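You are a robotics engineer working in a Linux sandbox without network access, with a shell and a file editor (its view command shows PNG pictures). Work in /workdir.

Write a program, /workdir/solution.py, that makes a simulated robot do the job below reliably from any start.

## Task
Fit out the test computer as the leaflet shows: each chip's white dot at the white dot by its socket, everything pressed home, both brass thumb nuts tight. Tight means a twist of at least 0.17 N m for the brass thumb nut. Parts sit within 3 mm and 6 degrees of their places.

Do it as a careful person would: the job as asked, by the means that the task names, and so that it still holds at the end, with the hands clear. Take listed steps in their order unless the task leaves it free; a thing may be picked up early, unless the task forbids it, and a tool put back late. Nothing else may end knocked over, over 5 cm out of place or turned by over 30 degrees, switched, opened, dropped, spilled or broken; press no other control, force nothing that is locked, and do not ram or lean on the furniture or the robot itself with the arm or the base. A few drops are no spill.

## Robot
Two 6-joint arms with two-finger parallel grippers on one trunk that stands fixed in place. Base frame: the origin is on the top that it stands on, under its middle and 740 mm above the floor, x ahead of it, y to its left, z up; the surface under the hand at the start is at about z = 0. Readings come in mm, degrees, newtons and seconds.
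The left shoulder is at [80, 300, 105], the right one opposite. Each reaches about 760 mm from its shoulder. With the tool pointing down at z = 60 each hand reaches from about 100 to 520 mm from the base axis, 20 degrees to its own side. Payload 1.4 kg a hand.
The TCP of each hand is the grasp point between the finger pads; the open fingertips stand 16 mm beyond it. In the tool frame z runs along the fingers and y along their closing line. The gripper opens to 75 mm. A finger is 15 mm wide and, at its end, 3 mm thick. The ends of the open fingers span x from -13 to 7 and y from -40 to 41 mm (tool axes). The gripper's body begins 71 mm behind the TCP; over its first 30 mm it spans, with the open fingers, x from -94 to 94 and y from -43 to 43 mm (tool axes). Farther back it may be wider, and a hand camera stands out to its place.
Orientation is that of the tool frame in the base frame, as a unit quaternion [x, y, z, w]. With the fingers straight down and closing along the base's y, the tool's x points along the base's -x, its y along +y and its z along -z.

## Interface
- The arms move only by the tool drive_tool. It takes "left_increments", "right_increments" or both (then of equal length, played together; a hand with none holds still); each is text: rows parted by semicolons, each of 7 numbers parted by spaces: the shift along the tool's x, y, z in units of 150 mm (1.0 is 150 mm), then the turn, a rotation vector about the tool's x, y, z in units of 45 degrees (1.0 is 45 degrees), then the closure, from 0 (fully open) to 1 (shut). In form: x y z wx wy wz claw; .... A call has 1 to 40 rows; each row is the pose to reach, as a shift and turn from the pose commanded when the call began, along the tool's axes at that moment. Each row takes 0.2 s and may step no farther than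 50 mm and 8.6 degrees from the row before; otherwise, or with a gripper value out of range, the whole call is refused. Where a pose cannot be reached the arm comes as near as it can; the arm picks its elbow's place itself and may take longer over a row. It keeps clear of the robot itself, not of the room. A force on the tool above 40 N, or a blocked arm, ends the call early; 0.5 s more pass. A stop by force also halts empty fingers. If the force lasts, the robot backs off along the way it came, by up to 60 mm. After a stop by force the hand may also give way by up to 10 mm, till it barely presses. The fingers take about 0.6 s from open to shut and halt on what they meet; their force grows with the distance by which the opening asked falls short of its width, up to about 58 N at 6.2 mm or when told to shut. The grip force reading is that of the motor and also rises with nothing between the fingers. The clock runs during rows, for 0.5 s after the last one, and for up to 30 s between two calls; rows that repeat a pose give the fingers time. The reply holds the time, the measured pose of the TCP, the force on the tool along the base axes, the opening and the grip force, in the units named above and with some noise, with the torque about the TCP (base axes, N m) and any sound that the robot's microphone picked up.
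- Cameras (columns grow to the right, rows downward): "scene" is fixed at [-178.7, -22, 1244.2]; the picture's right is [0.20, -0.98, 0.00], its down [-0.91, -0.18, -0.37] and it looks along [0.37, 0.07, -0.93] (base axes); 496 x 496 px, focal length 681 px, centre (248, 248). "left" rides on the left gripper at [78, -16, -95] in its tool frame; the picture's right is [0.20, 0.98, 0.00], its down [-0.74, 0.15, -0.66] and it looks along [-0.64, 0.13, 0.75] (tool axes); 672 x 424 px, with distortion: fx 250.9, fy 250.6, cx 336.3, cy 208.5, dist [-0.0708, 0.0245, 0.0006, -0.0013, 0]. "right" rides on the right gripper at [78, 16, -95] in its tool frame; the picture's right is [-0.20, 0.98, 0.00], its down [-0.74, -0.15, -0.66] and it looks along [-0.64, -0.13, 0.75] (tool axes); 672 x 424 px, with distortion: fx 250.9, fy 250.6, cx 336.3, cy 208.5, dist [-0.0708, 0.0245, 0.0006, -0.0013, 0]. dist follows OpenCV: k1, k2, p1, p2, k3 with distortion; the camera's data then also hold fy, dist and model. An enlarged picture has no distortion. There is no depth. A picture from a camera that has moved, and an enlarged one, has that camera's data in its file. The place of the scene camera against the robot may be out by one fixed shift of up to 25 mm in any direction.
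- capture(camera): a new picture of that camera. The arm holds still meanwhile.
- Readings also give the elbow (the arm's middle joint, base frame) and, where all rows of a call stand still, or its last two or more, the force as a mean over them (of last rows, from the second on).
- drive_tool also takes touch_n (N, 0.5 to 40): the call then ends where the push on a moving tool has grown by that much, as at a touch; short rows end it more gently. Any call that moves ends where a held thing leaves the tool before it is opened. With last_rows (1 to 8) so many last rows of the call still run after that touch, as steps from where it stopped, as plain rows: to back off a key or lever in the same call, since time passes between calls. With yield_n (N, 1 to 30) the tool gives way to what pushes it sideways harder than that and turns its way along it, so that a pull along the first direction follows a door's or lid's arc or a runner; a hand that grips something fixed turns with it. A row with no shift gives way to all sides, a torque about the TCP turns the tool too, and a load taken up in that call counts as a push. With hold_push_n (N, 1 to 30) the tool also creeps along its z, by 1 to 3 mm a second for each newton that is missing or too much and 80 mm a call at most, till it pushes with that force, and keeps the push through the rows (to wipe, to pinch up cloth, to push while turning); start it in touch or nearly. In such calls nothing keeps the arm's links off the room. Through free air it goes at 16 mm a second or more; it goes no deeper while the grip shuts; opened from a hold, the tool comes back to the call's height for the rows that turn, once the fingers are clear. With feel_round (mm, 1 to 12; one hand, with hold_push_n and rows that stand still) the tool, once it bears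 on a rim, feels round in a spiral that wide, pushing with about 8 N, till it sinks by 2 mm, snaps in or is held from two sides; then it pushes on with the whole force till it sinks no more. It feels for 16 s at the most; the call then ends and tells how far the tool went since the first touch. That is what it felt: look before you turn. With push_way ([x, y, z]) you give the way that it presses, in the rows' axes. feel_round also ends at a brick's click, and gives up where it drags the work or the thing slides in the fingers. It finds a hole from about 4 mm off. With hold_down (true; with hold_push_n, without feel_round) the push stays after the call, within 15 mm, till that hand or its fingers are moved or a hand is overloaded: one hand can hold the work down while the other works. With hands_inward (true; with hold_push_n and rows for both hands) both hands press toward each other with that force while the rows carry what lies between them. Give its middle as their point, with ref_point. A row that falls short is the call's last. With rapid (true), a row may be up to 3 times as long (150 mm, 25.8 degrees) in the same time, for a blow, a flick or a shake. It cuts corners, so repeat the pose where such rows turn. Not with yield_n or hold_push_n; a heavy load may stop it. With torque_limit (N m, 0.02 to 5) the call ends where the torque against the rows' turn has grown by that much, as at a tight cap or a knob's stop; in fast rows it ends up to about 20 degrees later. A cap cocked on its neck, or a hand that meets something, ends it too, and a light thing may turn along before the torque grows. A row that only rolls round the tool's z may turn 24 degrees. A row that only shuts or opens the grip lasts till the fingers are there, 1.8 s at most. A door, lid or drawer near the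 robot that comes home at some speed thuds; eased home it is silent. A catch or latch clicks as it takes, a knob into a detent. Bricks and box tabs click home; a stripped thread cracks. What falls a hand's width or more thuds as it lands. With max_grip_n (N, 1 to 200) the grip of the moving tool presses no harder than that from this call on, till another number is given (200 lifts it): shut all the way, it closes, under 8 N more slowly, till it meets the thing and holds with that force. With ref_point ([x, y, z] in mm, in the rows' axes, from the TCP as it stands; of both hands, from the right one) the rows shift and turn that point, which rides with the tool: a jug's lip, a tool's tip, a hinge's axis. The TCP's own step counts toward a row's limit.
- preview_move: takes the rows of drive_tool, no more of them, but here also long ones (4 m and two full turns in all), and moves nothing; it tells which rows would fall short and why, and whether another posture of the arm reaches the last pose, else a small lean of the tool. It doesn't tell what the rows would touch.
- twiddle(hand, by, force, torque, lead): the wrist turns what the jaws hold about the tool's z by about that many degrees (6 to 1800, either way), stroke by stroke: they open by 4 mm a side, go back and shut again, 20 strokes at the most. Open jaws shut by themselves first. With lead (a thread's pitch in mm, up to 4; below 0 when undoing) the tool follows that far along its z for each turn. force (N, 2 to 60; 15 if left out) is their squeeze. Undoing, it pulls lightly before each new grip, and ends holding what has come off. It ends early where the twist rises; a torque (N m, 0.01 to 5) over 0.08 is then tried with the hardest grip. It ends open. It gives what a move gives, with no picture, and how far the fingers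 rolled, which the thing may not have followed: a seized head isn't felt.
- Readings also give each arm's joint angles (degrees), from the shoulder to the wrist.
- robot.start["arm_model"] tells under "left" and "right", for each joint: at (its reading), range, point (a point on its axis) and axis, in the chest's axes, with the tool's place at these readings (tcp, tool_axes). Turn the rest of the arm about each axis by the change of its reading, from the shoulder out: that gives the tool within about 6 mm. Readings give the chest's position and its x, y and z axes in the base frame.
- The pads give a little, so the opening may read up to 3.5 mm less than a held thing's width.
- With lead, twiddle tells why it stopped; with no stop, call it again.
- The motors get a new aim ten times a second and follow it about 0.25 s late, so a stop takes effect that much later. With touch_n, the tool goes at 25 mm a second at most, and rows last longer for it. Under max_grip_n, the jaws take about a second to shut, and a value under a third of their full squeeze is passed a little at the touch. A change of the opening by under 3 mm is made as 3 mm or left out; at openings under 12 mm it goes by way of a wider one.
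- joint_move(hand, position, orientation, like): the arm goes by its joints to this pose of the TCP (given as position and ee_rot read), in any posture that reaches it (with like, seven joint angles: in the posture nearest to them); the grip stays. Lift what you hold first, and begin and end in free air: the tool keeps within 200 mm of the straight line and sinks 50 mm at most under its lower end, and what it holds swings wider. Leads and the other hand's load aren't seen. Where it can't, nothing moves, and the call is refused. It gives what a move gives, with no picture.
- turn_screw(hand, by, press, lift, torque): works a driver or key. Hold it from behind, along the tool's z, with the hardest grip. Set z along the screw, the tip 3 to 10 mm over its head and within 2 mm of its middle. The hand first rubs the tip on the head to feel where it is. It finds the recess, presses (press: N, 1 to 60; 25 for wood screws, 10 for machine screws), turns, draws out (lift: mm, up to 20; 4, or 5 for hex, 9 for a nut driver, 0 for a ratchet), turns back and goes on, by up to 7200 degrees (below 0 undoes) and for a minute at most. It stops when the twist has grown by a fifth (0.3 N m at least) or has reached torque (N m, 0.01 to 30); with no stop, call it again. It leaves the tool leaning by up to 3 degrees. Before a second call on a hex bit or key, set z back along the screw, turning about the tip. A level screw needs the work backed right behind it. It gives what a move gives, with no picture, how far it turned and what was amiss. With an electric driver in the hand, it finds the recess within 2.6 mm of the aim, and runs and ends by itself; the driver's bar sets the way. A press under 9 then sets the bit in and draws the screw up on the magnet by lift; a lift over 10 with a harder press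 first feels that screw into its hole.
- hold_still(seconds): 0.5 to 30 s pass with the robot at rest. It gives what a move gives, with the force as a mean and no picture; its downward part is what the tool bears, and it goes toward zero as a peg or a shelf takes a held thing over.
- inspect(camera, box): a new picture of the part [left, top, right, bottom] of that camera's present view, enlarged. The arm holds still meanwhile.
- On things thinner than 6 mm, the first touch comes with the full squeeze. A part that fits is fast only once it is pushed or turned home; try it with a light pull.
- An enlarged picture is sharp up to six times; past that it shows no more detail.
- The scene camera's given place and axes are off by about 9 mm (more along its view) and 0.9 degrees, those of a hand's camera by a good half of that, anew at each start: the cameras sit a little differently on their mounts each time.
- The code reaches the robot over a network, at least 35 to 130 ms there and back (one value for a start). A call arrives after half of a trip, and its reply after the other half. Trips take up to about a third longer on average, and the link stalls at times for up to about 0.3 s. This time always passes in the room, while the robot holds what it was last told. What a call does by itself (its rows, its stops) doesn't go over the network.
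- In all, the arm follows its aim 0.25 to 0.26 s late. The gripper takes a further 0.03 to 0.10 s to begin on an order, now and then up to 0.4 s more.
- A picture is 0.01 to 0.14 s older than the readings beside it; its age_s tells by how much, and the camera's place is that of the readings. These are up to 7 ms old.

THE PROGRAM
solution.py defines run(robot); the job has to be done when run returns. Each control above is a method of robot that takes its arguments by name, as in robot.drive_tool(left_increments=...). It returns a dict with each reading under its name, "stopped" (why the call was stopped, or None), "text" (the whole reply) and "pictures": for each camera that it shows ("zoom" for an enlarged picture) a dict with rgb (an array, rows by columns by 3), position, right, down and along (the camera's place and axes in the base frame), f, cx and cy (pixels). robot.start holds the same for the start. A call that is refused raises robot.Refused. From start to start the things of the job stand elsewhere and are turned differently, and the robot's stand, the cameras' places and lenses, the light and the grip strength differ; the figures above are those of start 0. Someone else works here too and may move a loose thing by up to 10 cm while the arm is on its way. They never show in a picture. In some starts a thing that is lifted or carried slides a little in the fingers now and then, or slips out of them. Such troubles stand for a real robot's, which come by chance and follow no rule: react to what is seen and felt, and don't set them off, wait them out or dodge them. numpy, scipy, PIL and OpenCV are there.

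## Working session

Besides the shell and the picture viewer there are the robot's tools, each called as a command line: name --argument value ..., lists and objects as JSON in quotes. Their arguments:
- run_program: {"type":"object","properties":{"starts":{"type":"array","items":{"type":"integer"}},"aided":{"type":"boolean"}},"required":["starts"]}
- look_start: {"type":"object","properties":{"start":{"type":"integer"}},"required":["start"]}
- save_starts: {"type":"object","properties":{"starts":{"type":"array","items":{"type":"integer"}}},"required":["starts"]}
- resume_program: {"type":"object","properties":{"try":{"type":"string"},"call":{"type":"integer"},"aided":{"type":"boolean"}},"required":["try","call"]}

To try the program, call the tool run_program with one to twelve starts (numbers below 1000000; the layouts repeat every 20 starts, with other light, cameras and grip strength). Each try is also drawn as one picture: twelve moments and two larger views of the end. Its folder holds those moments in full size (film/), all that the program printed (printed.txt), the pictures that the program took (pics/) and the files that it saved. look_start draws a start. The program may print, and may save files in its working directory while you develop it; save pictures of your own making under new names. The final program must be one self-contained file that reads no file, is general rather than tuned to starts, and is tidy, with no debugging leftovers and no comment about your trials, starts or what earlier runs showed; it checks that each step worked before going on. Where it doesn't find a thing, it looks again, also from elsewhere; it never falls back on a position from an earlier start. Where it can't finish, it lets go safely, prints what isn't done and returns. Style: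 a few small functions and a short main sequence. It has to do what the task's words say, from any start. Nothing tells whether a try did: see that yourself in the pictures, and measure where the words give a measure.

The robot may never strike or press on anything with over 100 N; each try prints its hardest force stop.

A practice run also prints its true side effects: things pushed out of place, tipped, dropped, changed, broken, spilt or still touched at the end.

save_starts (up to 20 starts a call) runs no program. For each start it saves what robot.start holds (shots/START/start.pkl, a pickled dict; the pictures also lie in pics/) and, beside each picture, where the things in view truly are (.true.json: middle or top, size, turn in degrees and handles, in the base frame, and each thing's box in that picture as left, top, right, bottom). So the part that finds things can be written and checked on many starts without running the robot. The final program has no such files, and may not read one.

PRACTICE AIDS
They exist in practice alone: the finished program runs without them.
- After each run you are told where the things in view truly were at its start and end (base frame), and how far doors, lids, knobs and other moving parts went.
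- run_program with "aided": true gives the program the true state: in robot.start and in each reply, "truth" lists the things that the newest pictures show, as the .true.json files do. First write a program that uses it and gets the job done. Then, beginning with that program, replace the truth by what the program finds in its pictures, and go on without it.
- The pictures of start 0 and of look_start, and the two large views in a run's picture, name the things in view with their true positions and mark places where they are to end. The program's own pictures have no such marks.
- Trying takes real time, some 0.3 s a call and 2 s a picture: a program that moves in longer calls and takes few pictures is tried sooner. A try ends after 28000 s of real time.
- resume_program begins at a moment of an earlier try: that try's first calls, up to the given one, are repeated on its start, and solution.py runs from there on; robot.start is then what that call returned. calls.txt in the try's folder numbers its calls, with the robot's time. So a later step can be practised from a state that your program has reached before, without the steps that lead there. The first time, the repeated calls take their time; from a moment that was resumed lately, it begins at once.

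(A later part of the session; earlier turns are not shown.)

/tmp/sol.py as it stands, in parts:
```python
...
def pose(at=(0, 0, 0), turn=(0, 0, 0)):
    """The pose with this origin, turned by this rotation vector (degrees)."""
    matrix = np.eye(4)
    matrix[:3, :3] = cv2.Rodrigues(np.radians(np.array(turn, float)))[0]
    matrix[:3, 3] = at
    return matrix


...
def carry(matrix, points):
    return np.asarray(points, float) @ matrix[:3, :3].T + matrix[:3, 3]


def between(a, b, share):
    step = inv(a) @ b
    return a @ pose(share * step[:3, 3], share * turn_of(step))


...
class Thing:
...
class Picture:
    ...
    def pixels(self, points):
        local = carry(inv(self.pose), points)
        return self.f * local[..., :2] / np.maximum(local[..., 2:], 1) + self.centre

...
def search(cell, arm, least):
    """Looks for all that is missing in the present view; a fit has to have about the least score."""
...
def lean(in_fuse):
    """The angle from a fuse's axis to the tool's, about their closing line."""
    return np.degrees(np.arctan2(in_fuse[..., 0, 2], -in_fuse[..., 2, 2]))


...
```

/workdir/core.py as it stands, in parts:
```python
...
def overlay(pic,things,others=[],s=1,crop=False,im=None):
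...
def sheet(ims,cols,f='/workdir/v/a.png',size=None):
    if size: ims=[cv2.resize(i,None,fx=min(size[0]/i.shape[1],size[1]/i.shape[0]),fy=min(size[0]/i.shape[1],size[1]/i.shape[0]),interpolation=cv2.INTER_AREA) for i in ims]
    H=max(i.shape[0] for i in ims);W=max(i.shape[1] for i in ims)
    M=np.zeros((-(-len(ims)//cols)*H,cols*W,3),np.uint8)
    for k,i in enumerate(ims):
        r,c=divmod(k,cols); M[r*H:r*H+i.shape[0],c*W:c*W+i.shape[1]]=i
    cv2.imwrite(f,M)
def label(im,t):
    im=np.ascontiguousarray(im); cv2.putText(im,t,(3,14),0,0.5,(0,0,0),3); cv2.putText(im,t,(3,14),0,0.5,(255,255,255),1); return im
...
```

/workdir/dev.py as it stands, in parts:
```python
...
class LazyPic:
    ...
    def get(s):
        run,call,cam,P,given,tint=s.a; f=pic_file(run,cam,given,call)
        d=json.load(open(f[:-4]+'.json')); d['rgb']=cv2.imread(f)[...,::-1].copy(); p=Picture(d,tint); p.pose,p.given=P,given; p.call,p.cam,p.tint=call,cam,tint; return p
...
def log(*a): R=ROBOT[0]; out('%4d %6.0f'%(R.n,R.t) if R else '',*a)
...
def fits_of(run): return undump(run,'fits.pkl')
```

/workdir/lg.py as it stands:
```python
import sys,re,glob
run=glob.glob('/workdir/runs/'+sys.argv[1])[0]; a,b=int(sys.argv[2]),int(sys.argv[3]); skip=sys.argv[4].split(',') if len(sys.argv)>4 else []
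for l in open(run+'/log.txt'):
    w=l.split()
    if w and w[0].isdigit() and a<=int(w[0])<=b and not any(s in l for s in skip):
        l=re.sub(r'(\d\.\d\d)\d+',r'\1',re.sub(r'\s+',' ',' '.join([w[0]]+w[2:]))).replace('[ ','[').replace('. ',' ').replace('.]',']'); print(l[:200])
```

```bash
cd /workdir; python lg.py 066_start10 619 645 | cut -c1-260; python lg.py 066_start28 331 340 | cut -c1-200; grep FOUND runs/066_start28/log.txt | grep -i "fuse"; grep CONFIRMED runs/066_start28/log.txt
```

```text
619 fit#367 sight BOARD 0.68 n=691 [0.5 -2.1 0.3 -0.2 0.3 -0.2] 1.6s
619 fit#368 seated 10
619 seen at seat 0.60 0.23 0.20 [0.1 0.07 0.19 0.07 -0.08 0.12]
619 CHECKPOINT
619 STEP 10 memory module
619 MOVE memory module left True grip 0.97 [240.58 65.53 7.52 1.76 -1.65 -86.06] [119.22 194.64] tilt -1.40e-14 [1 -1.25 29 ]
622 fit#369 sight RACK 0.99 n=142 [0.1 -0.3 1.1 -0.2 0.3 -0.2] 0.2s
624 fit#370 sight RACK 1.00 n=246 [0.1 0.4 -0.1 0.2 0 0.2] 0.1s
629 fit#371 sight RACK 0.99 n=245 [0.1 0 0.1 0.1 -0 0 ] 0.2s
630 gripped [-0.65 -0 0.21 0 -0.05 -0 ] 2.5
631 held [-2 2 -1] tilt 0 est 1 w 2.5 F [1 0.5 -1.5]
632 fit#372 stays RACK 0.97 n=276 [-0.4 0.1 0.2 0.1 0 -0.1] 0.3s
633 held [-5 3 -1] tilt 9 est 9 w 2.5 F [-1.3 0.6 -1.1]
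636 fit#373 show_held memory module 0.61 n=217 [4 -0.2 -8.1 0.6 0.2 0.6] 0.1s
636 fit#374 show_held memory module 0.72 n=277 [0 -0 0.2 -0.4 -0.5 -0 ] 1.2s
636 fit#375 show_held FINGERS 0.83 n=43 [0.4 -0.3 -0.8 -0.2 -0.3 -0 ] 1.2s
636 SHOWN 0.72 0.83 [0.49 0.01 -1.05 0 -0.27 0.01]
637 held [-7 2 -13] tilt 4 est 1 w 3.0 F [0.8 -1.3 0.7]
638 fit#376 sight BOARD 0.86 n=458 [-0.4 -0.8 0.4 0.3 -0.2 -0.2] 0.2s
638 fit#377 see_held memory module 0.30 n=95 [-1.7 -0.1 0 -0 0.1 0.2] 0.2s
638 fit#378 see_held memory module 0.75 n=74 [-0.6 -0.3 -11.5 -0.1 -0.5 0.6] 0.5s
638 SLID 0.29 0.74
638 miss [0.31 -0.42 1.36 -0.12 0.01 -0.97] in hand [0 0 -0 -0 -0 0]
639 REPLY drive_tool {} | stopped in row 1 (left hand): the held thing left the tool; the commanded pose is now the measured one | left joints allow a turn about the tool's z of: [40.0, -200.0]
639 TROUBLE Lost('the memory module is not where it was')
642 LOOKOUT left [20 0 90 83 90 0]
643 fit#379 search BOARD 0.82 n=643 [-1.1 -2.4 -0.6 -0.2 0.2 -0.3] 0.1s
644 fit#380 fit_holder RACK 0.99 n=239 [4.1 2.1 -0.1 0 0.1 0.3] 0.1s
644 fit#381 find_stock memory module 0.91 n=155 [0.2 -0 -0 0 -0.1 0.2] 0.1s
645 LOOKOUT left [20 0 90 83 70 50]
331 fit#216 sight BOARD 0.87 n=517 [-0.6 0.7 -0.4 0.1 -0.2 -0.4] 0.2s
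331 fit#217 seated 5
331 seen at seat 0.97 0.15 0.20 [-0.11 -0.05 0.05 0.38 -0.16 0 ]
331 CHECKPOINT
331 STEP 5 fuse
331 TROUBLE Lost('the fuse is not where it was')
334 LOOKOUT left [-40 0 90 83 70 50]
335 fit#218 search BOARD 0.78 n=517 [1 1 -0.6 0.2 -0.1 0.1] 0.1s
336 fit#219 fit_holder TRAY 0.92 n=139 [-1.4 -4.5 0.7 -0.1 -0.1 0 ] 0.0s
336 candidate 0.49 [345.25 568.24 2.25] -1
337 fit#220 fit_loose LYING_FUSE 0.86 n=127 [2.3 3.5 -2.8 -0.2 0.1 -5.7] 0.0s
337 fit#221 fit_loose LYING_FUSE 0.48 n=173 [-0.3 3.8 -2.2 -0.1 0.1 -5.2] 0.4s
337 score fuse [np.float64(0.86), np.float64(0.48)] [343.68 576.62 -3.07 -0.21 -0.02 -48.06]
337 FOUND fuse loose [343.28 574.36 -0.07 -0.21 -0.02 -48.06]
338 LOOKOUT left [-20 15 90 83 110 -100]
339 fit#222 search BOARD 0.94 n=38 [-0.3 1.3 -1.9 0.3 -0.1 -0.1] 0.1s
340 fit#223 fit_loose LYING_FUSE 0.89 n=100 [2.3 3.1 -2.3 0.1 0.1 -0.8] 0.0s
340 fit#224 fit_loose LYING_FUSE 0.41 n=94 [0.3 3.9 1.1 -0 0 -2.3] 0.4s
340 score fuse [np.float64(0.89), np.float64(0.41)] [345.61 577.49 -2.35 -0.11 0.11 -48.86]
340 CONFIRMED fuse True [345.39 577.22 -0.1 -0.11 0.11 -48.86]
340 TROUBLE Lost('the fuse is not where it was')
  88    187 FOUND fuse loose [343.47 574.39  -0.05  -0.53  -0.2  -46.76]
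  94    194 FOUND fuse loose [ 301.91  565.16   -0.17    0.03   -0.02 -177.35]
 337    662 FOUND fuse loose [343.28 574.36  -0.07  -0.21  -0.02 -48.06]
 346    711 FOUND fuse loose [343.2  574.98  -0.08  -0.21  -0.19 -48.  ]
 356    760 FOUND fuse loose [ 301.97  564.26   -0.05   -0.17   -0.2  -177.88]
 365    804 FOUND fuse loose [ 301.63  565.01   -0.22    0.02   -0.03 -176.77]
 374    844 FOUND fuse loose [344.89 575.61  -0.12  -0.06  -0.07 -48.32]
 384    889 FOUND fuse loose [343.4  574.65  -0.17  -0.19  -0.2  -47.7 ]
  75    165 CONFIRMED heat sink True [482.6  460.26   0.     0.54  -0.69 -92.83]
  79    177 CONFIRMED thumb nut True [468.76 137.41  -0.16   0.06   0.1  -65.25]
  87    187 CONFIRMED clock chip False [321.39 399.51  10.1   -2.01   1.34 104.12]
  93    194 CONFIRMED fuse True [343.55 575.46  -0.12  -0.6   -0.3  -48.03]
  98    199 CONFIRMED fuse True [345.47 575.98  -0.17  -0.59  -0.38 -49.41]
  99    199 CONFIRMED fuse True [ 303.47  565.75   -0.11    0.22   -0.01 -176.43]
 102    207 CONFIRMED thumb nut True [472.32  91.55  -0.3    0.03   0.03 -10.85]
 108    214 CONFIRMED clamp bar True [485.11 266.86  -0.1    0.46  -0.47 -79.89]
 340    670 CONFIRMED fuse True [345.39 577.22  -0.1   -0.11   0.11 -48.86]
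 350    719 CONFIRMED fuse True [346.8  577.88  -0.18  -0.26  -0.23 -48.49]
 359    768 CONFIRMED fuse True [ 304.8   564.92   -0.16   -0.59   -0.24 -177.09]
 368    807 CONFIRMED fuse True [ 304.23  564.73   -0.16   -0.41   -0.06 -176.94]
 378    847 CONFIRMED fuse True [346.32 577.42  -0.17  -0.    -0.15 -48.46]
 388    896 CONFIRMED fuse True [346.78 577.75  -0.26  -0.24  -0.22 -48.41]
```

```bash
cd /workdir; for r in runs/066_*; do echo == $r; grep -B2 SLID $r/log.txt | grep -v "^--" | awk '/fit#/{a=b;b=$0} /SLID/{print a; print "     " b}' | cut -c1-120 | sed 's/  */ /g' | paste - - | grep -v "chip\|ROM\|proc\|nut"; done
```

```text
== runs/066_start0
 746 1474 fit#432 see_held yellow card 0.51 n=115 [ 1. -0. -0.1 0.1 -0.6 0. ] 0.5s	 746 1474 fit#433 see_held yellow card 0.76 n=116 [ 0.8 0.5 -1.8 0.6 -0. 0.1] 2.4s
== runs/066_start1
 385 743 fit#256 see_held fuse 0.64 n=74 [-0.5 -0.1 -0.1 -0.1 0.6 -0.8] 0.3s	 385 743 fit#257 see_held fuse 0.83 n=56 [-0.5 0.6 0.5 2.5 -0.3 -0.4] 1.2s
 524 1012 fit#316 see_held fuse 0.69 n=100 [ 0. -0.6 -0.1 0.2 -0.2 -0.1] 0.3s	 524 1012 fit#317 see_held fuse 0.87 n=108 [ 0.6 -0.5 -1.2 -0.4 -1.4 -0.3] 1.3s
== runs/066_start10
 418 800 fit#268 see_held fuse 0.64 n=73 [-0.3 -0.1 -0.2 -0.1 -0.1 -1.3] 0.1s	 418 800 fit#269 see_held fuse 0.84 n=60 [-0.4 0.5 0.3 2. -0.2 -0.4] 0.7s
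 638 1250 fit#377 see_held memory module 0.30 n=95 [-1.7 -0.1 0. -0. 0.1 0.2] 0.2s	 638 1250 fit#378 see_held memory module 0.75 n=74 [ -0.6 -0.3 -11.5 -0.1 -0.5 0.6] 0.5s
== runs/066_start11
 525 1043 fit#299 see_held fuse 0.54 n=65 [-0.3 0.3 -0.3 0.4 0.1 -0.3] 0.4s	 525 1043 fit#300 see_held fuse 0.72 n=15 [ -0.1 0.6 -10.5 -0.2 0.2 0.1] 1.7s
 708 1428 fit#372 see_held memory module 0.33 n=124 [ 0.6 0.3 -0.1 -0. 0.4 -1. ] 0.3s	 708 1428 fit#373 see_held memory module 0.56 n=99 [ 1.3 -0.1 -4.2 -1.1 -1. -0.7] 1.7s
 860 1714 fit#457 see_held red card 0.53 n=104 [ 0.2 0.1 -0.1 -0. -0.1 -1. ] 0.7s	 860 1714 fit#458 see_held red card 0.72 n=102 [ 0.8 -0.3 -2.2 -0.5 -0.1 -0.4] 2.4s
== runs/066_start14
 375 761 fit#238 see_held fuse 0.35 n=48 [ 1.5 0.2 0.2 -0. -1.2 0.9] 0.2s	 375 761 fit#239 see_held fuse 0.63 n=89 [1.2 1. 2.5 2.7 0.5 0.3] 0.6s
 454 915 fit#276 see_held fuse 0.63 n=79 [-0.5 -0.8 -0.2 -0.5 -0.1 0.5] 0.2s	 454 915 fit#277 see_held fuse 0.79 n=83 [ 0.4 -0.2 -2.1 -0.1 -1.6 0.5] 0.4s
 462 928 fit#282 see_held fuse 0.74 n=84 [-0.1 0.1 -0. 0.1 0. 0.1] 0.2s	 462 928 fit#283 see_held fuse 0.92 n=25 [-0. -0. -0.5 -0. 0. 0.2] 0.1s
 528 1069 fit#313 see_held memory module 0.25 n=128 [-1.7 0. -0.1 -0. -0.1 -0.3] 0.6s	 528 1069 fit#314 see_held memory module 0.55 n=116 [-0.8 -0.1 -4.4 -1.2 -0.1 -0.3] 1.9s
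 566 1144 fit#335 see_held memory module 0.41 n=121 [-0.7 0.5 -0.3 -0.2 -0.4 0. ] 0.9s	 566 1144 fit#336 see_held memory module 0.59 n=114 [-0.5 0.3 -2. 0.6 -0.3 0.1] 2.2s
 610 1227 fit#366 see_held memory module 0.58 n=102 [-0.6 0.8 -0.5 -0.4 -0.9 0.1] 0.6s	 610 1227 fit#367 see_held memory module 0.75 n=100 [-0.4 -0.2 -2.7 -0.5 -0.7 0.1] 2.2s
== runs/066_start15
 323 620 fit#196 see_held fuse 0.78 n=26 [-1.1 -0.2 -0.1 -0.1 0. 1.1] 0.1s	 323 620 fit#197 see_held fuse 0.95 n=26 [-0.7 0. -4.1 -0.1 -0.1 1.2] 0.7s
 333 637 fit#202 see_held fuse 0.75 n=25 [ 0.7 0.1 0.1 0. -0. 0.1] 0.1s	 333 637 fit#203 see_held fuse 0.93 n=28 [ 0.7 0. 1.2 0. -0.8 -0.5] 0.0s
 361 696 fit#221 see_held fuse 0.58 n=44 [ 0.7 -0.1 -0.2 0. -0. -0. ] 0.2s	 361 696 fit#222 see_held fuse 0.84 n=45 [ 0.5 0.6 -0.2 1.7 0.4 0. ] 1.0s
 485 933 fit#275 see_held fuse 0.75 n=104 [-0.3 -0.3 -0.2 -0.1 -0.3 -0.4] 0.2s	 485 933 fit#276 see_held fuse 0.90 n=115 [ 0.2 -0.2 -1.5 1.1 -0.3 0.1] 0.4s
 653 1267 fit#363 see_held memory module 0.27 n=120 [-0.8 -0.2 0. 0.1 -0.8 0.1] 0.5s	 653 1267 fit#364 see_held memory module 0.77 n=113 [-0.2 -0.2 -4.8 -2.2 -0.4 -0.3] 1.4s
 777 1498 fit#438 see_held yellow card 0.48 n=94 [-0.5 -0.2 -0.1 -0. -1.5 0.2] 0.2s	 777 1498 fit#439 see_held yellow card 0.86 n=103 [-0.4 -1.7 -8.8 -2.4 -0.2 -0. ] 1.4s
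 819 1576 fit#463 see_held blue card 0.34 n=105 [-0.9 -0. -0. 0. -0.1 -0.2] 0.4s	 819 1576 fit#464 see_held blue card 0.55 n=102 [-1. -1.2 1.9 -0.7 -0.3 -0.1] 2.2s
 848 1638 fit#484 see_held blue card 0.38 n=110 [-0. 0. 0. 0. 0.2 -0.3] 0.3s	 848 1638 fit#485 see_held blue card 0.57 n=107 [-0.6 -1.5 3.3 -1.1 0. -0.6] 1.0s
 858 1660 fit#493 see_held blue card 0.41 n=111 [ 0.5 0. -0. -0. -0.3 0.2] 0.6s	 858 1660 fit#494 see_held blue card 0.59 n=107 [-0. -3.7 3.9 -3.4 -0.5 -0.4] 1.8s
 889 1721 fit#514 see_held blue card 0.40 n=105 [-1.6 -0.5 0.2 -0.2 1.9 0.7] 0.2s	 889 1721 fit#515 see_held blue card 0.60 n=102 [-0.1 -1.6 5.7 -1.1 -0.2 0.4] 0.5s
 897 1740 fit#520 see_held blue card 0.47 n=105 [ 0.8 0.1 0. -0. 0.3 0.3] 0.2s	 897 1740 fit#521 see_held blue card 0.69 n=102 [ 1. -0.1 -1.7 -0.7 0.4 0.3] 0.7s
== runs/066_start16
 510 989 fit#334 see_held fuse 0.27 n=118 [-0.2 -1.4 -0.2 -0.7 0. -0.1] 0.4s	 510 989 fit#335 see_held fuse 0.73 n=133 [-0.7 0.1 -4.7 -0.1 1.8 0.1] 1.2s
 531 1027 fit#349 see_held fuse 0.06 n=119 [-0. 2.3 0. 1. 0. 0.5] 0.4s	 531 1027 fit#350 see_held fuse 0.73 n=132 [-0.3 0.4 -7.5 0.2 0.6 0.1] 1.5s
== runs/066_start28
== runs/066_start3
 330 647 fit#226 see_held fuse 0.64 n=84 [-0.2 -0.8 -0. 0.3 0.1 -0. ] 0.2s	 330 647 fit#227 see_held fuse 0.88 n=26 [-0. -0. -0.7 0. -0. -0. ] 0.3s
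 332 650 fit#229 see_held fuse 0.67 n=84 [-0. -0.6 0. 0.3 0.1 0.1] 0.1s	 332 650 fit#230 see_held fuse 0.88 n=28 [ 0.1 -0.5 -0.5 -0. 0.1 0.1] 0.2s
== runs/066_start6
 392 740 fit#241 see_held fuse 0.65 n=94 [-0.2 -0.5 -0.3 -0.1 0.1 -0.1] 0.5s	 392 740 fit#242 see_held fuse 0.98 n=14 [ -0. -0.8 -12.4 0.1 -0.2 -0.1] 0.3s
 590 1117 fit#344 see_held memory module 0.52 n=123 [ 0.3 -0.2 -0.1 0.1 -0.5 0. ] 0.9s	 590 1117 fit#345 see_held memory module 0.69 n=109 [ 0.4 -0.3 -1.7 -1.3 -0.3 -0.1] 1.6s
== runs/066_start7
 361 705 fit#217 see_held fuse 0.15 n=122 [-0.4 -0.3 0.3 -0.3 0.1 -0.3] 0.6s	 361 705 fit#218 see_held fuse 0.68 n=127 [-0.8 -0.3 -4. -0. 1.9 -0.3] 2.2s
 381 745 fit#232 see_held fuse 0.25 n=129 [ 0.1 0.2 -0. -0.3 -0. -0. ] 0.6s	 381 745 fit#233 see_held fuse 0.63 n=129 [-0.3 0.3 -3.3 -0.1 1. -0.2] 2.1s
 400 783 fit#250 see_held fuse 0.52 n=128 [ 1.4 -0.3 -1.1 0.5 -0.2 -0.1] 0.3s	 400 783 fit#251 see_held fuse 0.73 n=126 [-0.2 -0. -3.2 0.2 0.5 0. ] 1.4s
 414 814 fit#262 see_held fuse 0.35 n=127 [ 1.4 -0.4 -1. 0. -0.2 0.2] 0.2s	 414 814 fit#263 see_held fuse 0.54 n=127 [-0.1 -0. -3.1 -0. 0.1 -0.1] 1.6s
 583 1157 fit#335 see_held memory module 0.54 n=130 [-0.1 -0.6 -0.4 0.2 -0.2 -0.2] 1.1s	 583 1157 fit#336 see_held memory module 0.72 n=123 [ 0.1 -0.6 -2.4 -1.5 0.1 -0.4] 2.4s
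 624 1238 fit#360 see_held memory module 0.67 n=120 [ 0.4 -0.6 -0.3 0. -1.2 -0.3] 0.9s	 624 1238 fit#361 see_held memory module 0.82 n=114 [ 0.5 0.2 -2.8 -0.1 -0.6 -0.1] 2.4s
 687 1348 fit#395 see_held memory module 0.50 n=129 [ 0.4 -0.6 -0.2 0.1 -0.1 -0.3] 0.4s	 687 1348 fit#396 see_held memory module 0.75 n=126 [ 0.8 0.1 -3. 0.1 -0.3 -0.3] 1.7s
== runs/066_start9
 552 1082 fit#313 see_held memory module 0.55 n=132 [ 0.1 -0.9 -0.4 0.2 -0.6 -0.2] 0.3s	 552 1082 fit#314 see_held memory module 0.74 n=128 [ 0.4 0. -2.9 0.5 -0.6 -0.1] 1.7s
 626 1216 fit#363 see_held memory module 0.45 n=117 [-0.5 -0.3 -0.2 0.2 0.2 0.4] 0.7s	 626 1216 fit#364 see_held memory module 0.60 n=125 [-0.2 0.2 -2.6 -0.4 0.7 0.4] 2.3s
 663 1284 fit#385 see_held memory module 0.58 n=100 [-0. -0.1 -0.1 0. 0.8 0.6] 0.3s	 663 1284 fit#386 see_held memory module 0.76 n=93 [ 0.3 0.4 -2.2 0.7 0.3 0.8] 0.7s
```

```bash
cd /workdir; python lg.py 066_start7 345 428 | grep -v "sight BOARD\|wipe" | cut -c1-170 | awk '/held \[/{k=$3 $4 $5; if(k==p) next; p=k} {print}' | head -90
```

```text
345 held [-1 4 1] tilt 31 est 32 w 18.6 F [-2.7 -2.5 -1.9]
346 held [-2 4 0] tilt 28 est 31 w 18.6 F [-3.8 -1.7 -1.8]
347 held [-3 4 0] tilt 23 est 31 w 18.6 F [-2.8 -2.3 -1.2]
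348 held [-5 5 0] tilt 14 est 31 w 18.6 F [-3.6 -2.2 -2 ]
349 held [-6 4 -1] tilt 4 est 31 w 18.6 F [-3.8 -1.7 -1.2]
351 held [2 2 1] tilt 5 est 1 w 17.7 F [0.9 2.9 0.9]
352 held [-2 5 2] tilt 8 est 14 w 17.7 F [4.7 3.5 3.9]
355 fit#210 show_held fuse 0.75 n=101 [1.6 1.9 -0.1 -0.5 0.2 0.3] 0.2s
355 fit#211 show_held fuse 1.00 n=26 [-1.2 -0.9 0 -3.4 4.6 -0.2] 0.1s
355 fit#212 show_held FINGERS 0.85 n=86 [-0 0 0 -0 0 0] 1.4s
355 SHOWN 0.99 0.84 [1.46 0 -0.36 -0.01 5.67 0.01]
355 stood -5.67 5.19e-15 [([341.0, -72.0, 171.0], [161.0, 181.0], 127.0, 8)]
356 held [-1 3 2] tilt 6 est 6 w 17.7 F [1.1 0.9 0.8]
359 fit#213 show_held fuse 0.89 n=110 [3.4 1.2 0.4 -0.6 0.3 0.1] 0.2s
359 fit#214 show_held fuse 0.91 n=41 [-0.1 -0.1 0 -0.6 0.6 -0 ] 0.1s
359 fit#215 show_held FINGERS 0.91 n=85 [0 0 -0 0.1 -0.1 0 ] 0.8s
359 SHOWN 0.91 0.91 [0.23 0 -0.1 -0 0.92 0.01]
360 held [1 3 -0] tilt 0 est 0 w 17.7 F [-2.5 -4.7 -0.9]
361 fit#217 see_held fuse 0.15 n=122 [-0.4 -0.3 0.3 -0.3 0.1 -0.3] 0.6s
361 fit#218 see_held fuse 0.68 n=127 [-0.8 -0.3 -4 -0 1.9 -0.3] 2.2s
361 SLID 0.15 0.68
361 miss [-0.8 -2.1 -8.02 -0.03 -1.74 1.34] in hand [-0 0 0 0 0 0]
362 held [1 3 4] tilt 1 est 0 w 17.7 F [-0.4 0.3 0.6]
363 held [1 4 4] tilt 2 est 0 w 17.7 F [-0.8 0.1 0.7]
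364 held [0 3 4] tilt 2 est 0 w 17.7 F [-0.2 -0.3 0.3]
365 held [0 3 5] tilt 2 est 0 w 17.7 F [-0.1 -0.4 0.6]
366 fit#220 see_held fuse 0.68 n=111 [-0 0.2 0.1 0.2 -0.1 -0.2] 0.3s
366 fit#221 see_held fuse 0.70 n=121 [0.2 0.2 0.2 0.2 -0.7 -0.1] 1.5s
366 miss [2.41 -0.52 0.92 -0.02 0.1 -0.02] in hand [-0.05 0.23 0.13 0.21 -0.11 -0.18]
367 held [1 3 4] tilt 2 est 0 w 17.7 F [0.2 -0.8 1.3]
368 held [-0 3 4] tilt 1 est 0 w 17.7 F [-1.5 0.2 0.2]
369 held [1 3 4] tilt 2 est 0 w 17.7 F [-0.4 0.9 1 ]
370 fit#223 see_held fuse 0.69 n=126 [-0.1 0.3 0.2 0.3 -0.1 -0.1] 0.6s
370 fit#224 see_held fuse 0.77 n=126 [0.4 0.2 0.4 0.2 -1.5 0.1] 1.8s
370 miss [-0.73 -0.08 -0.35 -0.15 0.05 0.06] in hand [-0.13 0.29 0.2 0.27 -0.08 -0.08]
371 held [0 3 4] tilt 2 est 0 w 17.7 F [0.2 1 4.8]
372 held [2 4 7] tilt 2 est 0 w 17.7 F [-0.6 -1 20.6]
373 held [1 3 4] tilt 2 est 0 w 17.7 F [-0.4 -1.9 3.9]
374 fit#226 see_held fuse 0.75 n=97 [0.2 0.3 0.1 0 -0.1 -0.1] 0.3s
374 fit#227 see_held fuse 0.73 n=97 [0.3 0.3 0.1 0.1 -0.7 -0.1] 0.9s
374 pushed 20 4.42 -0.20 [0.55 -0.57 4.42 -0.03 -0.05 -0.09] [-0.4 -1.9 3.9]
375 held [1 3 5] tilt 2 est 0 w 17.7 F [-1.5 -1.5 -0.8]
376 held [-3 4 5] tilt 13 est 14 w 17.7 F [0.3 0.7 -1.1]
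379 fit#228 show_held fuse 0.66 n=109 [2.3 2 0.2 -0.5 0.1 0.2] 0.1s
379 fit#229 show_held fuse 1.00 n=29 [-1.3 -0.8 3.7 -0.7 0.9 -0 ] 0.1s
379 fit#230 show_held FINGERS 0.86 n=97 [0 0 0.1 0 -0 0 ] 1.6s
379 SHOWN 0.99 0.86 [0.3 0 -3.95 -0.01 1.16 0.01]
380 held [1 2 0] tilt 1 est 0 w 17.7 F [0.1 -1.7 0.3]
381 fit#232 see_held fuse 0.25 n=129 [0.1 0.2 -0 -0.3 -0 -0 ] 0.6s
381 fit#233 see_held fuse 0.63 n=129 [-0.3 0.3 -3.3 -0.1 1 -0.2] 2.1s
381 SLID 0.25 0.63
381 miss [-0.86 -3.3 -9.82 0.1 -0.94 1.21] in hand [0 0 0 0 0 -0]
382 held [0 3 3] tilt 1 est 0 w 17.7 F [0.2 0.5 0.7]
383 fit#235 see_held fuse 0.69 n=127 [0.1 -0.1 -0.1 0.1 -0 0.1] 0.4s
383 fit#236 see_held fuse 0.72 n=126 [-0 -0 -0.4 0.1 -0.2 0.1] 1.7s
383 miss [1.5 -0.61 0.39 -0.06 -0.09 -0.47] in hand [0.11 -0.09 -0.13 0.13 -0.03 0.09]
385 fit#238 see_held fuse 0.61 n=126 [0 0.1 -0.1 0.5 -0 -0.2] 0.6s
385 fit#239 see_held fuse 0.67 n=130 [-0.1 0.1 -0.2 0.5 -0.2 -0.2] 2.1s
385 miss [-0.48 -0.02 -0.42 -0.24 -0.02 0.43] in hand [0.01 0.06 -0.07 0.47 -0.01 -0.2 ]
386 held [0 2 4] tilt 2 est 0 w 17.7 F [1.1 0.6 4.1]
387 held [3 5 9] tilt 2 est 1 w 17.7 F [-1.1 -1.2 24.1]
388 held [0 2 4] tilt 2 est 0 w 17.7 F [-0.8 0.5 3.8]
389 fit#241 see_held fuse 0.68 n=81 [-0.2 0.1 0.1 0.4 0 -0.1] 0.4s
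389 fit#242 see_held fuse 0.71 n=77 [0.1 0.1 0.4 0.4 -0.4 -0.1] 1.4s
389 pushed 24 5.30 0.00 [0.69 -0.12 5.31 0.61 -0.06 -0.22] [-0.8 0.5 3.8]
390 held [1 3 3] tilt 2 est 0 w 17.7 F [-0.2 -1.9 -0.5]
391 held [-2 5 4] tilt 9 est 9 w 17.7 F [-1 0.1 -0.4]
394 fit#243 show_held fuse 0.67 n=126 [2.3 1.4 -0.3 -0.3 0.3 0.2] 0.3s
394 fit#244 show_held fuse 0.98 n=62 [-0.6 -0.4 3.1 -0.6 0.6 0 ] 0.1s
394 fit#245 show_held FINGERS 0.92 n=89 [0 0 -0 -0 0 0] 1.3s
394 SHOWN 0.98 0.91 [-0.11 0.01 -3.24 -0.03 0.8 -0.01]
395 held [2 2 -0] tilt 1 est 0 w 17.7 F [0.6 1.3 -0.4]
396 fit#247 see_held fuse 0.39 n=129 [1.4 -0.5 -1 -0.3 -0.2 0.1] 0.4s
396 fit#248 see_held fuse 0.54 n=129 [-0.4 0.1 -3.3 0.1 1 0 ] 2.1s
396 miss [-1.76 -0.78 -10.71 0.43 0.34 0.69] in hand [1.41 -0.45 -0.99 -0.26 -0.23 0.14]
397 held [0 3 1] tilt 1 est 0 w 17.7 F [-0.8 0.4 -0.7]
398 held [-0 3 1] tilt 0 est 1 w 17.7 F [-3.1 -6.5 -1.3]
399 held [-0 3 -0] tilt 1 est 1 w 17.7 F [-0.1 -0.5 0.7]
400 fit#250 see_held fuse 0.52 n=128 [1.4 -0.3 -1.1 0.5 -0.2 -0.1] 0.3s
400 fit#251 see_held fuse 0.73 n=126 [-0.2 -0 -3.2 0.2 0.5 0 ] 1.4s
400 SLID 0.52 0.73
400 miss [3.27 -1.31 1.58 -0.49 -0.81 -0.36] in hand [0 -0 0 0 0 -0]
401 held [0 3 3] tilt 1 est 0 w 17.7 F [-1 -0.3 0.8]
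402 held [-0 3 3] tilt 1 est 0 w 17.7 F [-0.6 -0.6 0.5]
403 fit#253 see_held fuse 0.71 n=128 [-0.1 0.1 -0 0.2 0 -0.1] 0.1s
403 fit#254 see_held fuse 0.76 n=129 [-0 0.1 -0.1 0.2 -0.3 -0.1] 0.3s
403 miss [0.09 0.11 -0.52 -0.3 -0.08 0.15] in hand [-0.1 0.14 -0.02 0.17 0.03 -0.09]
404 held [0 3 3] tilt 1 est 0 w 17.7 F [0.2 2 6.4]
405 held [3 6 9] tilt 1 est 1 w 17.7 F [-2.1 -1.5 25.2]
406 held [1 2 4] tilt 1 est 0 w 17.7 F [1 0.3 5.2]
```

```bash
cd /workdir; cat t71.py; grep -n "SHOWN" runs/066_start{6,11,16,1,15}/log.txt | awk -F'[][]' '{split($2,a," "); if ((a[1]>3||a[1]<-3||a[3]>3||a[3]<-3)) print}' | cut -c1-170
```

```text
import glob,re
for run in sorted(glob.glob('/workdir/runs/0[3-6]*')):
    try: L=open(run+'/log.txt').read().split('\n')
    except: continue
    kind=None; ev=[]; n=0; t0=0; c0=0; last=''
    for i,l in enumerate(L):
        w=l.split()
        if len(w)<3: continue
        if w[2]=='MOVE': kind=w[3]; n+=1
        if w[2]=='gripped': t0=float(w[1]); c0=int(w[0])
        if w[2] in('gripped','SHOWN','miss','pushed','wipe','ran','stood','turned','tighten','seen'): last=w[2]
        if w[2]=='REPLY' and 'held thing left' in l: ev.append(f'OUT {kind}@{w[0]} +{int(w[0])-c0}c/{float(w[1])-t0:.0f}s after {last}')
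        if w[2]=='SLID': ev.append(f'slid {kind}@{w[0]}+{int(w[0])-c0} {w[3]}/{w[4]}')
    if n>=4: print(run.split('/')[-1],n,'; '.join(ev)[:330])
runs/066_start6/log.txt:374: 301    569 SHOWN 0.845712451125122 0.8847796403446817 [-5.46  0.    0.01 -0.02 -0.02  0.  ]
runs/066_start6/log.txt:961: 770   1462 SHOWN 0.9588890640603306 0.8100067975087443 [-0.69 -0.03  4.95  0.05  0.33  0.02]
runs/066_start6/log.txt:1093: 882   1695 SHOWN 0.9128193420904462 0.8396434337359111 [-3.25  0.01  2.92 -0.02 -2.23  0.02]
runs/066_start11/log.txt:401: 318    639 SHOWN 0.8942625870702336 0.8721680073613314 [-6.3   0.01 -1.85 -0.01  1.28  0.  ]
runs/066_start11/log.txt:594: 485    967 SHOWN 0.7354964593585875 0.7840827019333924 [-5.86  0.   -5.9  -0.    3.27 -0.  ]
runs/066_start11/log.txt:632: 508   1011 SHOWN 0.9574605047603236 0.7703439752427217 [ 7.47  0.01  4.74 -0.02  6.49  0.01]
runs/066_start11/log.txt:747: 616   1245 SHOWN 0.7530953406124464 0.8322372021905247 [ -3.18  -0.    -0.1    0.02 -10.09  -0.03]
runs/066_start16/log.txt:577: 388    767 SHOWN 0.38923331146744256 0.8758721549675421 [ 5.62 -0.01 -0.97 -0.03 -2.79  0.02]
runs/066_start16/log.txt:688: 481    945 SHOWN 0.7615779607858956 0.8542957810468813 [-5.71  0.    1.95 -0.   -2.75 -0.  ]
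runs/066_start16/log.txt:767: 529   1024 SHOWN 0.9096615731359352 0.6345663005175908 [-3.43  0.01 -6.39 -0.01 -0.82  0.  ]
runs/066_start1/log.txt:641: 504    967 SHOWN 0.7854385806413852 0.8838811694311407 [-12.32   0.   -15.2   -0.01 -50.74   0.01]
runs/066_start1/log.txt:661: 518   1001 SHOWN 0.8706812644442887 0.8792767972005562 [ 0.7   0.01  6.41 -0.03  1.65  0.  ]
runs/066_start15/log.txt:549: 445    847 SHOWN 0.7015699888519483 0.6440434379140473 [-24.66  -0.   -11.71   0.01 -91.37   0.01]
runs/066_start15/log.txt:570: 460    880 SHOWN 0.9867495962500908 0.8996122492086562 [12.44 -0.    1.96 -0.01 43.19 -0.01]
runs/066_start15/log.txt:1071: 853   1650 SHOWN 0.6007697159586118 0.8567240959445581 [ 3.24 -0.01  1.79  0.    0.98 -0.01]
runs/066_start15/log.txt:1128: 887   1716 SHOWN 0.718073053326712 0.8785993794292313 [ 2.61  0.    4.57 -0.    3.56 -0.01]
runs/066_start15/log.txt:1143: 895   1734 SHOWN 0.7713521972278826 0.7992100820244892 [-0.23  0.    4.22 -0.01  1.84 -0.  ]
runs/066_start15/log.txt:1373:1043   2043 SHOWN 0.8715388462590008 0.8390924114253513 [-0.36  0.   11.69 -0.02 -4.68  0.01]
```

```bash
cd /workdir; for s in "6 301" "11 318" "16 481" "1 504" "15 445" "11 485" "16 388"; do set -- $s; grep "^ *$2 " runs/066_start$1/log.txt | grep "show_held fuse\|held \[" | cut -c1-130; done; python - <<'EOF'
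from dev import *
import re
def idx(s,c):
    return [int(re.search(r'fit#(\d+)',l).group(1)) for l in open(f'/workdir/runs/066_start{s}/log.txt') if l.split()[:1]==[str(c)] and 'show_held' in l][1]
items=[('066_start7',214),('066_start7',217),('066_start7',218)]+[(f'066_start{s}',idx(s,c)) for s,c in ((6,301),(11,318),(16,481),(1,504),(15,445),(11,485),(16,388),(11,508),(16,529))]
ims=[]
for run,i in items:
    d=fits_of('/workdir/runs/'+run)[i]; p=d['pic'].get(); T=[Thing(t.shape,d['motion']@t.pose) for t in d['things']]
    im=overlay(p,T,d['others'],3); c=(p.pixels(carry(T[0].pose,(0,0,10)))*3).astype(int); r=int(3*p.f/norm(T[0].pose[:3,3]-p.pose[:3,3])*30)
    im=cv2.copyMakeBorder(im,r,r,r,r,0)[c[1]:c[1]+2*r,c[0]:c[0]+2*r]
    ims.append(label(cv2.resize(im,(400,400),interpolation=cv2.INTER_AREA),f"{run[9:]}#{i} {d['score']:.2f}"))
sheet(ims,4)
EOF
```

```text
 301    569    fit#200 show_held fuse 0.79 n=119 [ 3.6 -2.6 -0.1  0.8 -0.2 -0.3] 0.2s
 301    569    fit#201 show_held fuse 0.85 n=16 [ 3.8 -3.6  1.4 -0.  -0.   0. ] 0.8s
 318    639    fit#206 show_held fuse 0.82 n=137 [ 2.7 -2.4 -4.6  0.6 -0.  -0.7] 0.1s
 318    639    fit#207 show_held fuse 0.89 n=17 [ 4.7 -3.7  4.1  0.5  0.7 -0. ] 0.9s
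 481    945    fit#323 show_held fuse 0.61 n=122 [ 2.2 -1.5 -0.3 -0.1  0.2 -0.1] 0.2s
 481    945    fit#324 show_held fuse 0.76 n=19 [ 4.5 -4.  -0.3 -1.9 -2.1 -0.1] 0.6s
 504    967    fit#305 show_held fuse 0.72 n=112 [-1.2  1.2 -6.8  1.3  0.2 -0.1] 0.2s
 504    967    fit#306 show_held fuse 0.79 n=36 [  5.5  -5.4  18.3 -32.2 -39.8  -2.2] 2.9s
 445    847    fit#257 show_held fuse 0.62 n=129 [-4.1 -0.2 -6.5 -0.  -0.  -0.2] 0.1s
 445    847    fit#258 show_held fuse 0.70 n=33 [ 14.3 -11.6  18.  -60.2 -68.1   3.9] 1.9s
 485    967    fit#282 show_held fuse 0.74 n=110 [ 1.7 -3.1 -2.6  0.3  0.1 -0. ] 0.3s
 485    967    fit#283 show_held fuse 0.74 n=13 [ 3.  -2.8  7.3  2.3  2.3 -0.1] 6.1s
 388    767    fit#290 show_held fuse 0.73 n=83 [ 2.3 -2.5  1.3  0.3 -0.3  0.2] 0.1s
 388    767    fit#291 show_held fuse 0.39 n=22 [-4.3  3.7 -0.9 -1.7 -2.  -0. ] 0.4s
```

View /workdir/v/a.png

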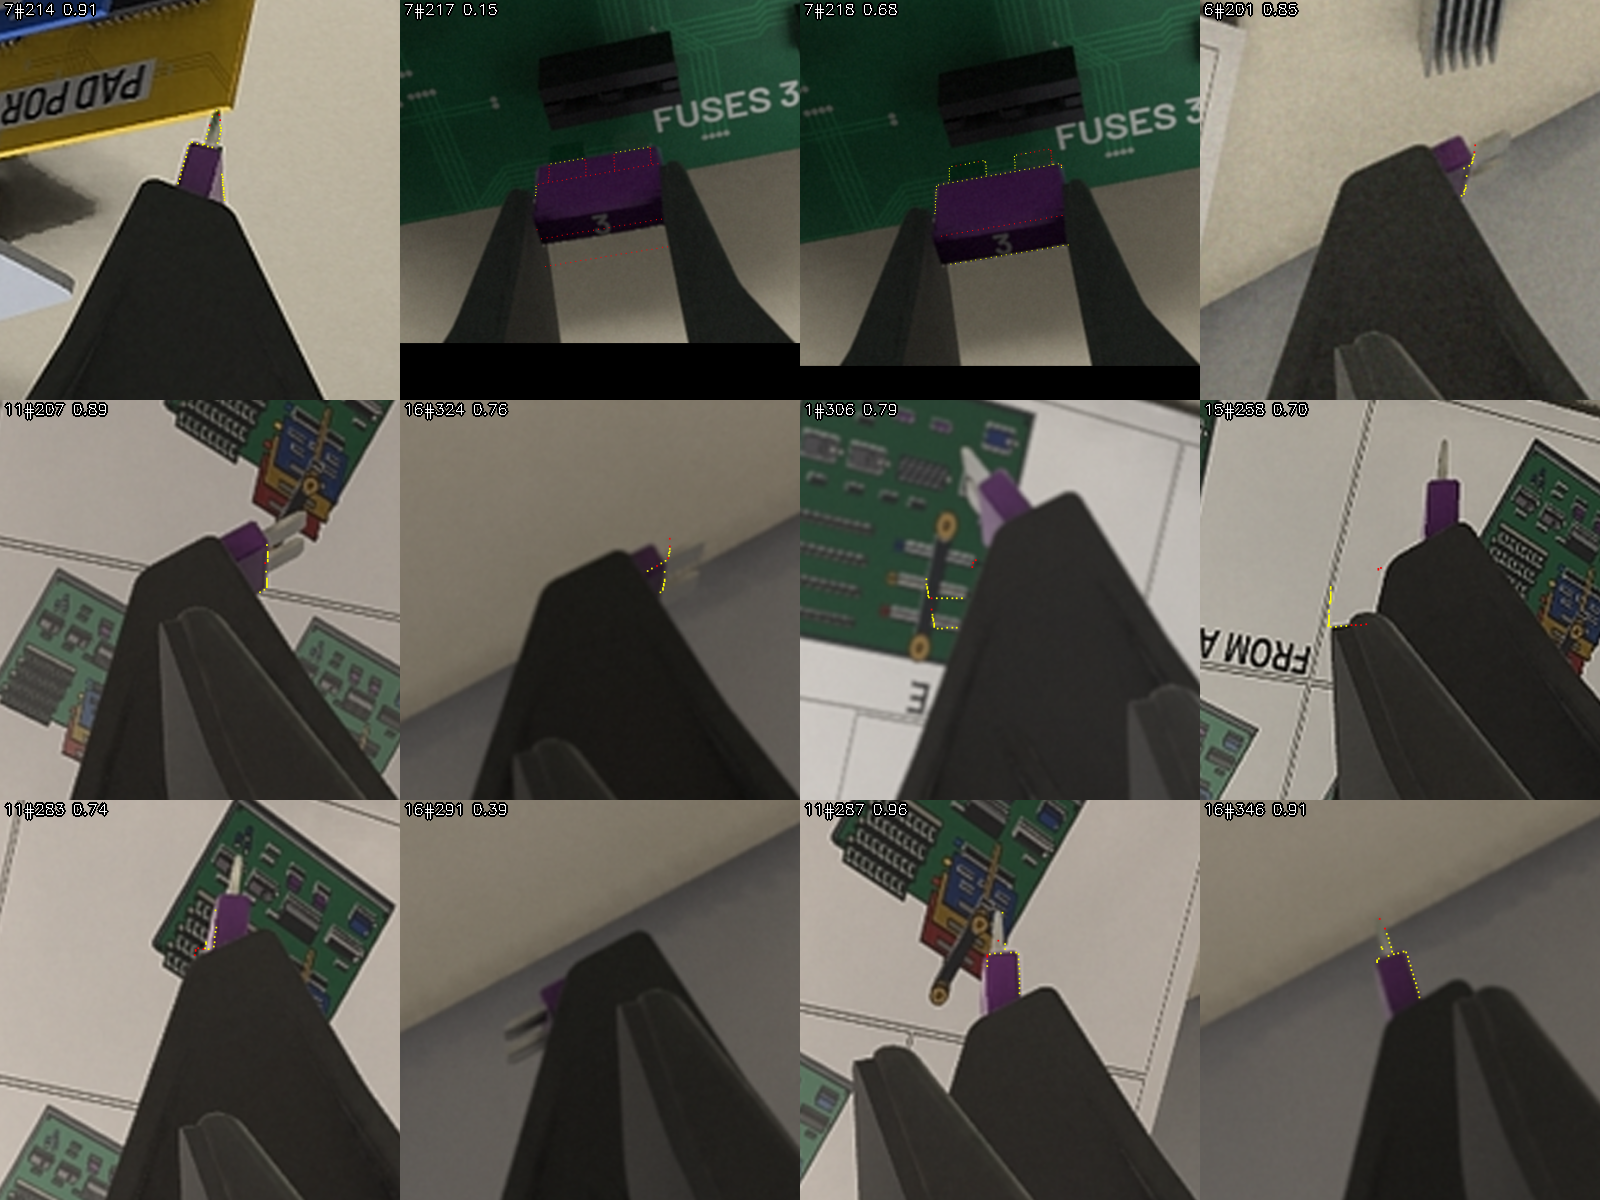

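```bash
cd /workdir; python - <<'EOF'
from dev import *
run='/workdir/runs/066_start7'; F=fits_of(run); ims=[]
for i,j in ((214,215),(229,230),(217,None),(232,None)):
    d=F[i]; p=d['pic'].get(); T=[Thing(t.shape,d['motion']@t.pose) for t in d['things']]
    fing=[Thing(t.shape,F[j]['motion']@t.pose) for t in F[j]['things']] if j else d['others'][:2]
    im=overlay(p,T+fing,[o for o in d['others'] if o.shape not in FINGERS.values()],3); c=(p.pixels(carry(T[0].pose,(0,0,20)))*3).astype(int); r=int(3*p.f/norm(T[0].pose[:3,3]-p.pose[:3,3])*35)
    im=cv2.copyMakeBorder(im,r,r,r,r,0)[c[1]:c[1]+2*r,c[0]:c[0]+2*r]
    ims.append(label(cv2.resize(im,(700,700),interpolation=cv2.INTER_AREA),f"#{i} {d['score']:.2f}"))
    tool=between(fing[0].pose,fing[1].pose,.5); print(i,(inv(tool)@T[0].pose@FUSE_HEAD)[:3,3],lean(inv(T[0].pose)@tool),(inv(tool)@p.pose)[:3,3])
sheet(ims,2)
EOF
grep "sight_fingers" runs/066_start7/log.txt | cut -c1-120; python lg.py 066_start7 299 315 | cut -c1-170 | grep -v "held \["
```

```text
214 [ 0.77  0.   13.24] -6.592943952576073 [ -74.8   324.79 -143.5 ]
229 [ 0.99  0.31 13.28] -5.81737850937654 [ -49.1   347.18 -111.78]
217 [-1.01 -0.42 12.51] -6.437658161540478 [ 75.2   15.39 -94.76]
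232 [-0.33 -0.22 12.98] -5.683128560772201 [ 75.2   15.39 -94.76]
   5      8    fit#3 sight_fingers FINGERS 0.82 n=252 [ 7.4  5.2 -0.   0.3 -0.5  0.2] 0.2s
   9     19    fit#5 sight_fingers FINGERS 0.78 n=234 [-0.6 -0.3  0.9  0.1  0.3  0. ] 0.4s
  13     29    fit#7 sight_fingers FINGERS 0.95 n=254 [ 0.8  0.7 -0.1 -0.1  0.1  0. ] 0.3s
  17     37    fit#9 sight_fingers FINGERS 0.82 n=289 [-0.3 -0.7  0.3 -0.2  0.1  0.3] 0.3s
  32     69    fit#17 sight_fingers FINGERS 0.82 n=268 [-0.5 -1.7 -0.2 -0.7 -0.5  0.1] 0.2s
  36     79    fit#19 sight_fingers FINGERS 0.75 n=213 [-0.6 -0.   0.4  0.2  0.1 -0. ] 0.3s
  40     93    fit#21 sight_fingers FINGERS 0.87 n=209 [ 1.9 -0.6 -0.8  0.   0.1 -0.3] 0.3s
  44    106    fit#23 sight_fingers FINGERS 0.86 n=281 [-0.3  0.3  0.4  0.1  0.1 -0. ] 0.4s
299 fit#196 sight BOARD 0.76 n=598 [-0.2 -3.1 1.2 -0.4 0.3 -0.1] 0.4s
299 fit#197 seated 5
299 seen at seat 0.89 -0.19 0.37 [0.17 0.06 -0.29 0.34 -1.55 -0.66]
299 CHECKPOINT
299 STEP 5 fuse
299 MOVE fuse right True grip 5.14 [101 84.7 -0.1 0.6 -0.3 157.5] [137.97 -27.88] tilt -1.40e-14 [-1 0 16.3]
303 fit#198 sight fuse 0.81 n=118 [-4.2 0.3 -0.9 0.2 -0 0.7] 0.7s
305 fit#199 sight fuse 0.79 n=152 [1.8 -0.4 0.1 0.2 0.3 0.3] 0.6s
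308 fit#200 sight fuse 0.58 n=147 [-1.6 0.9 -0 0 -0 -0.3] 1.2s
308 touched 2.48 [1.95 0.03 -0 0.01 -0.19 0.26] [1 2.3 5.4]
312 fit#201 sight fuse 0.60 n=148 [-0.3 0.1 -0 0 -0 -0.1] 0.7s
312 touched 0.17 [1.14 0.23 -0.05 0.04 0.05 0.05] [0.4 2.1 4.2]
313 gripped [-0.79 0 0.17 -0 0.27 -0 ] 17.7
```

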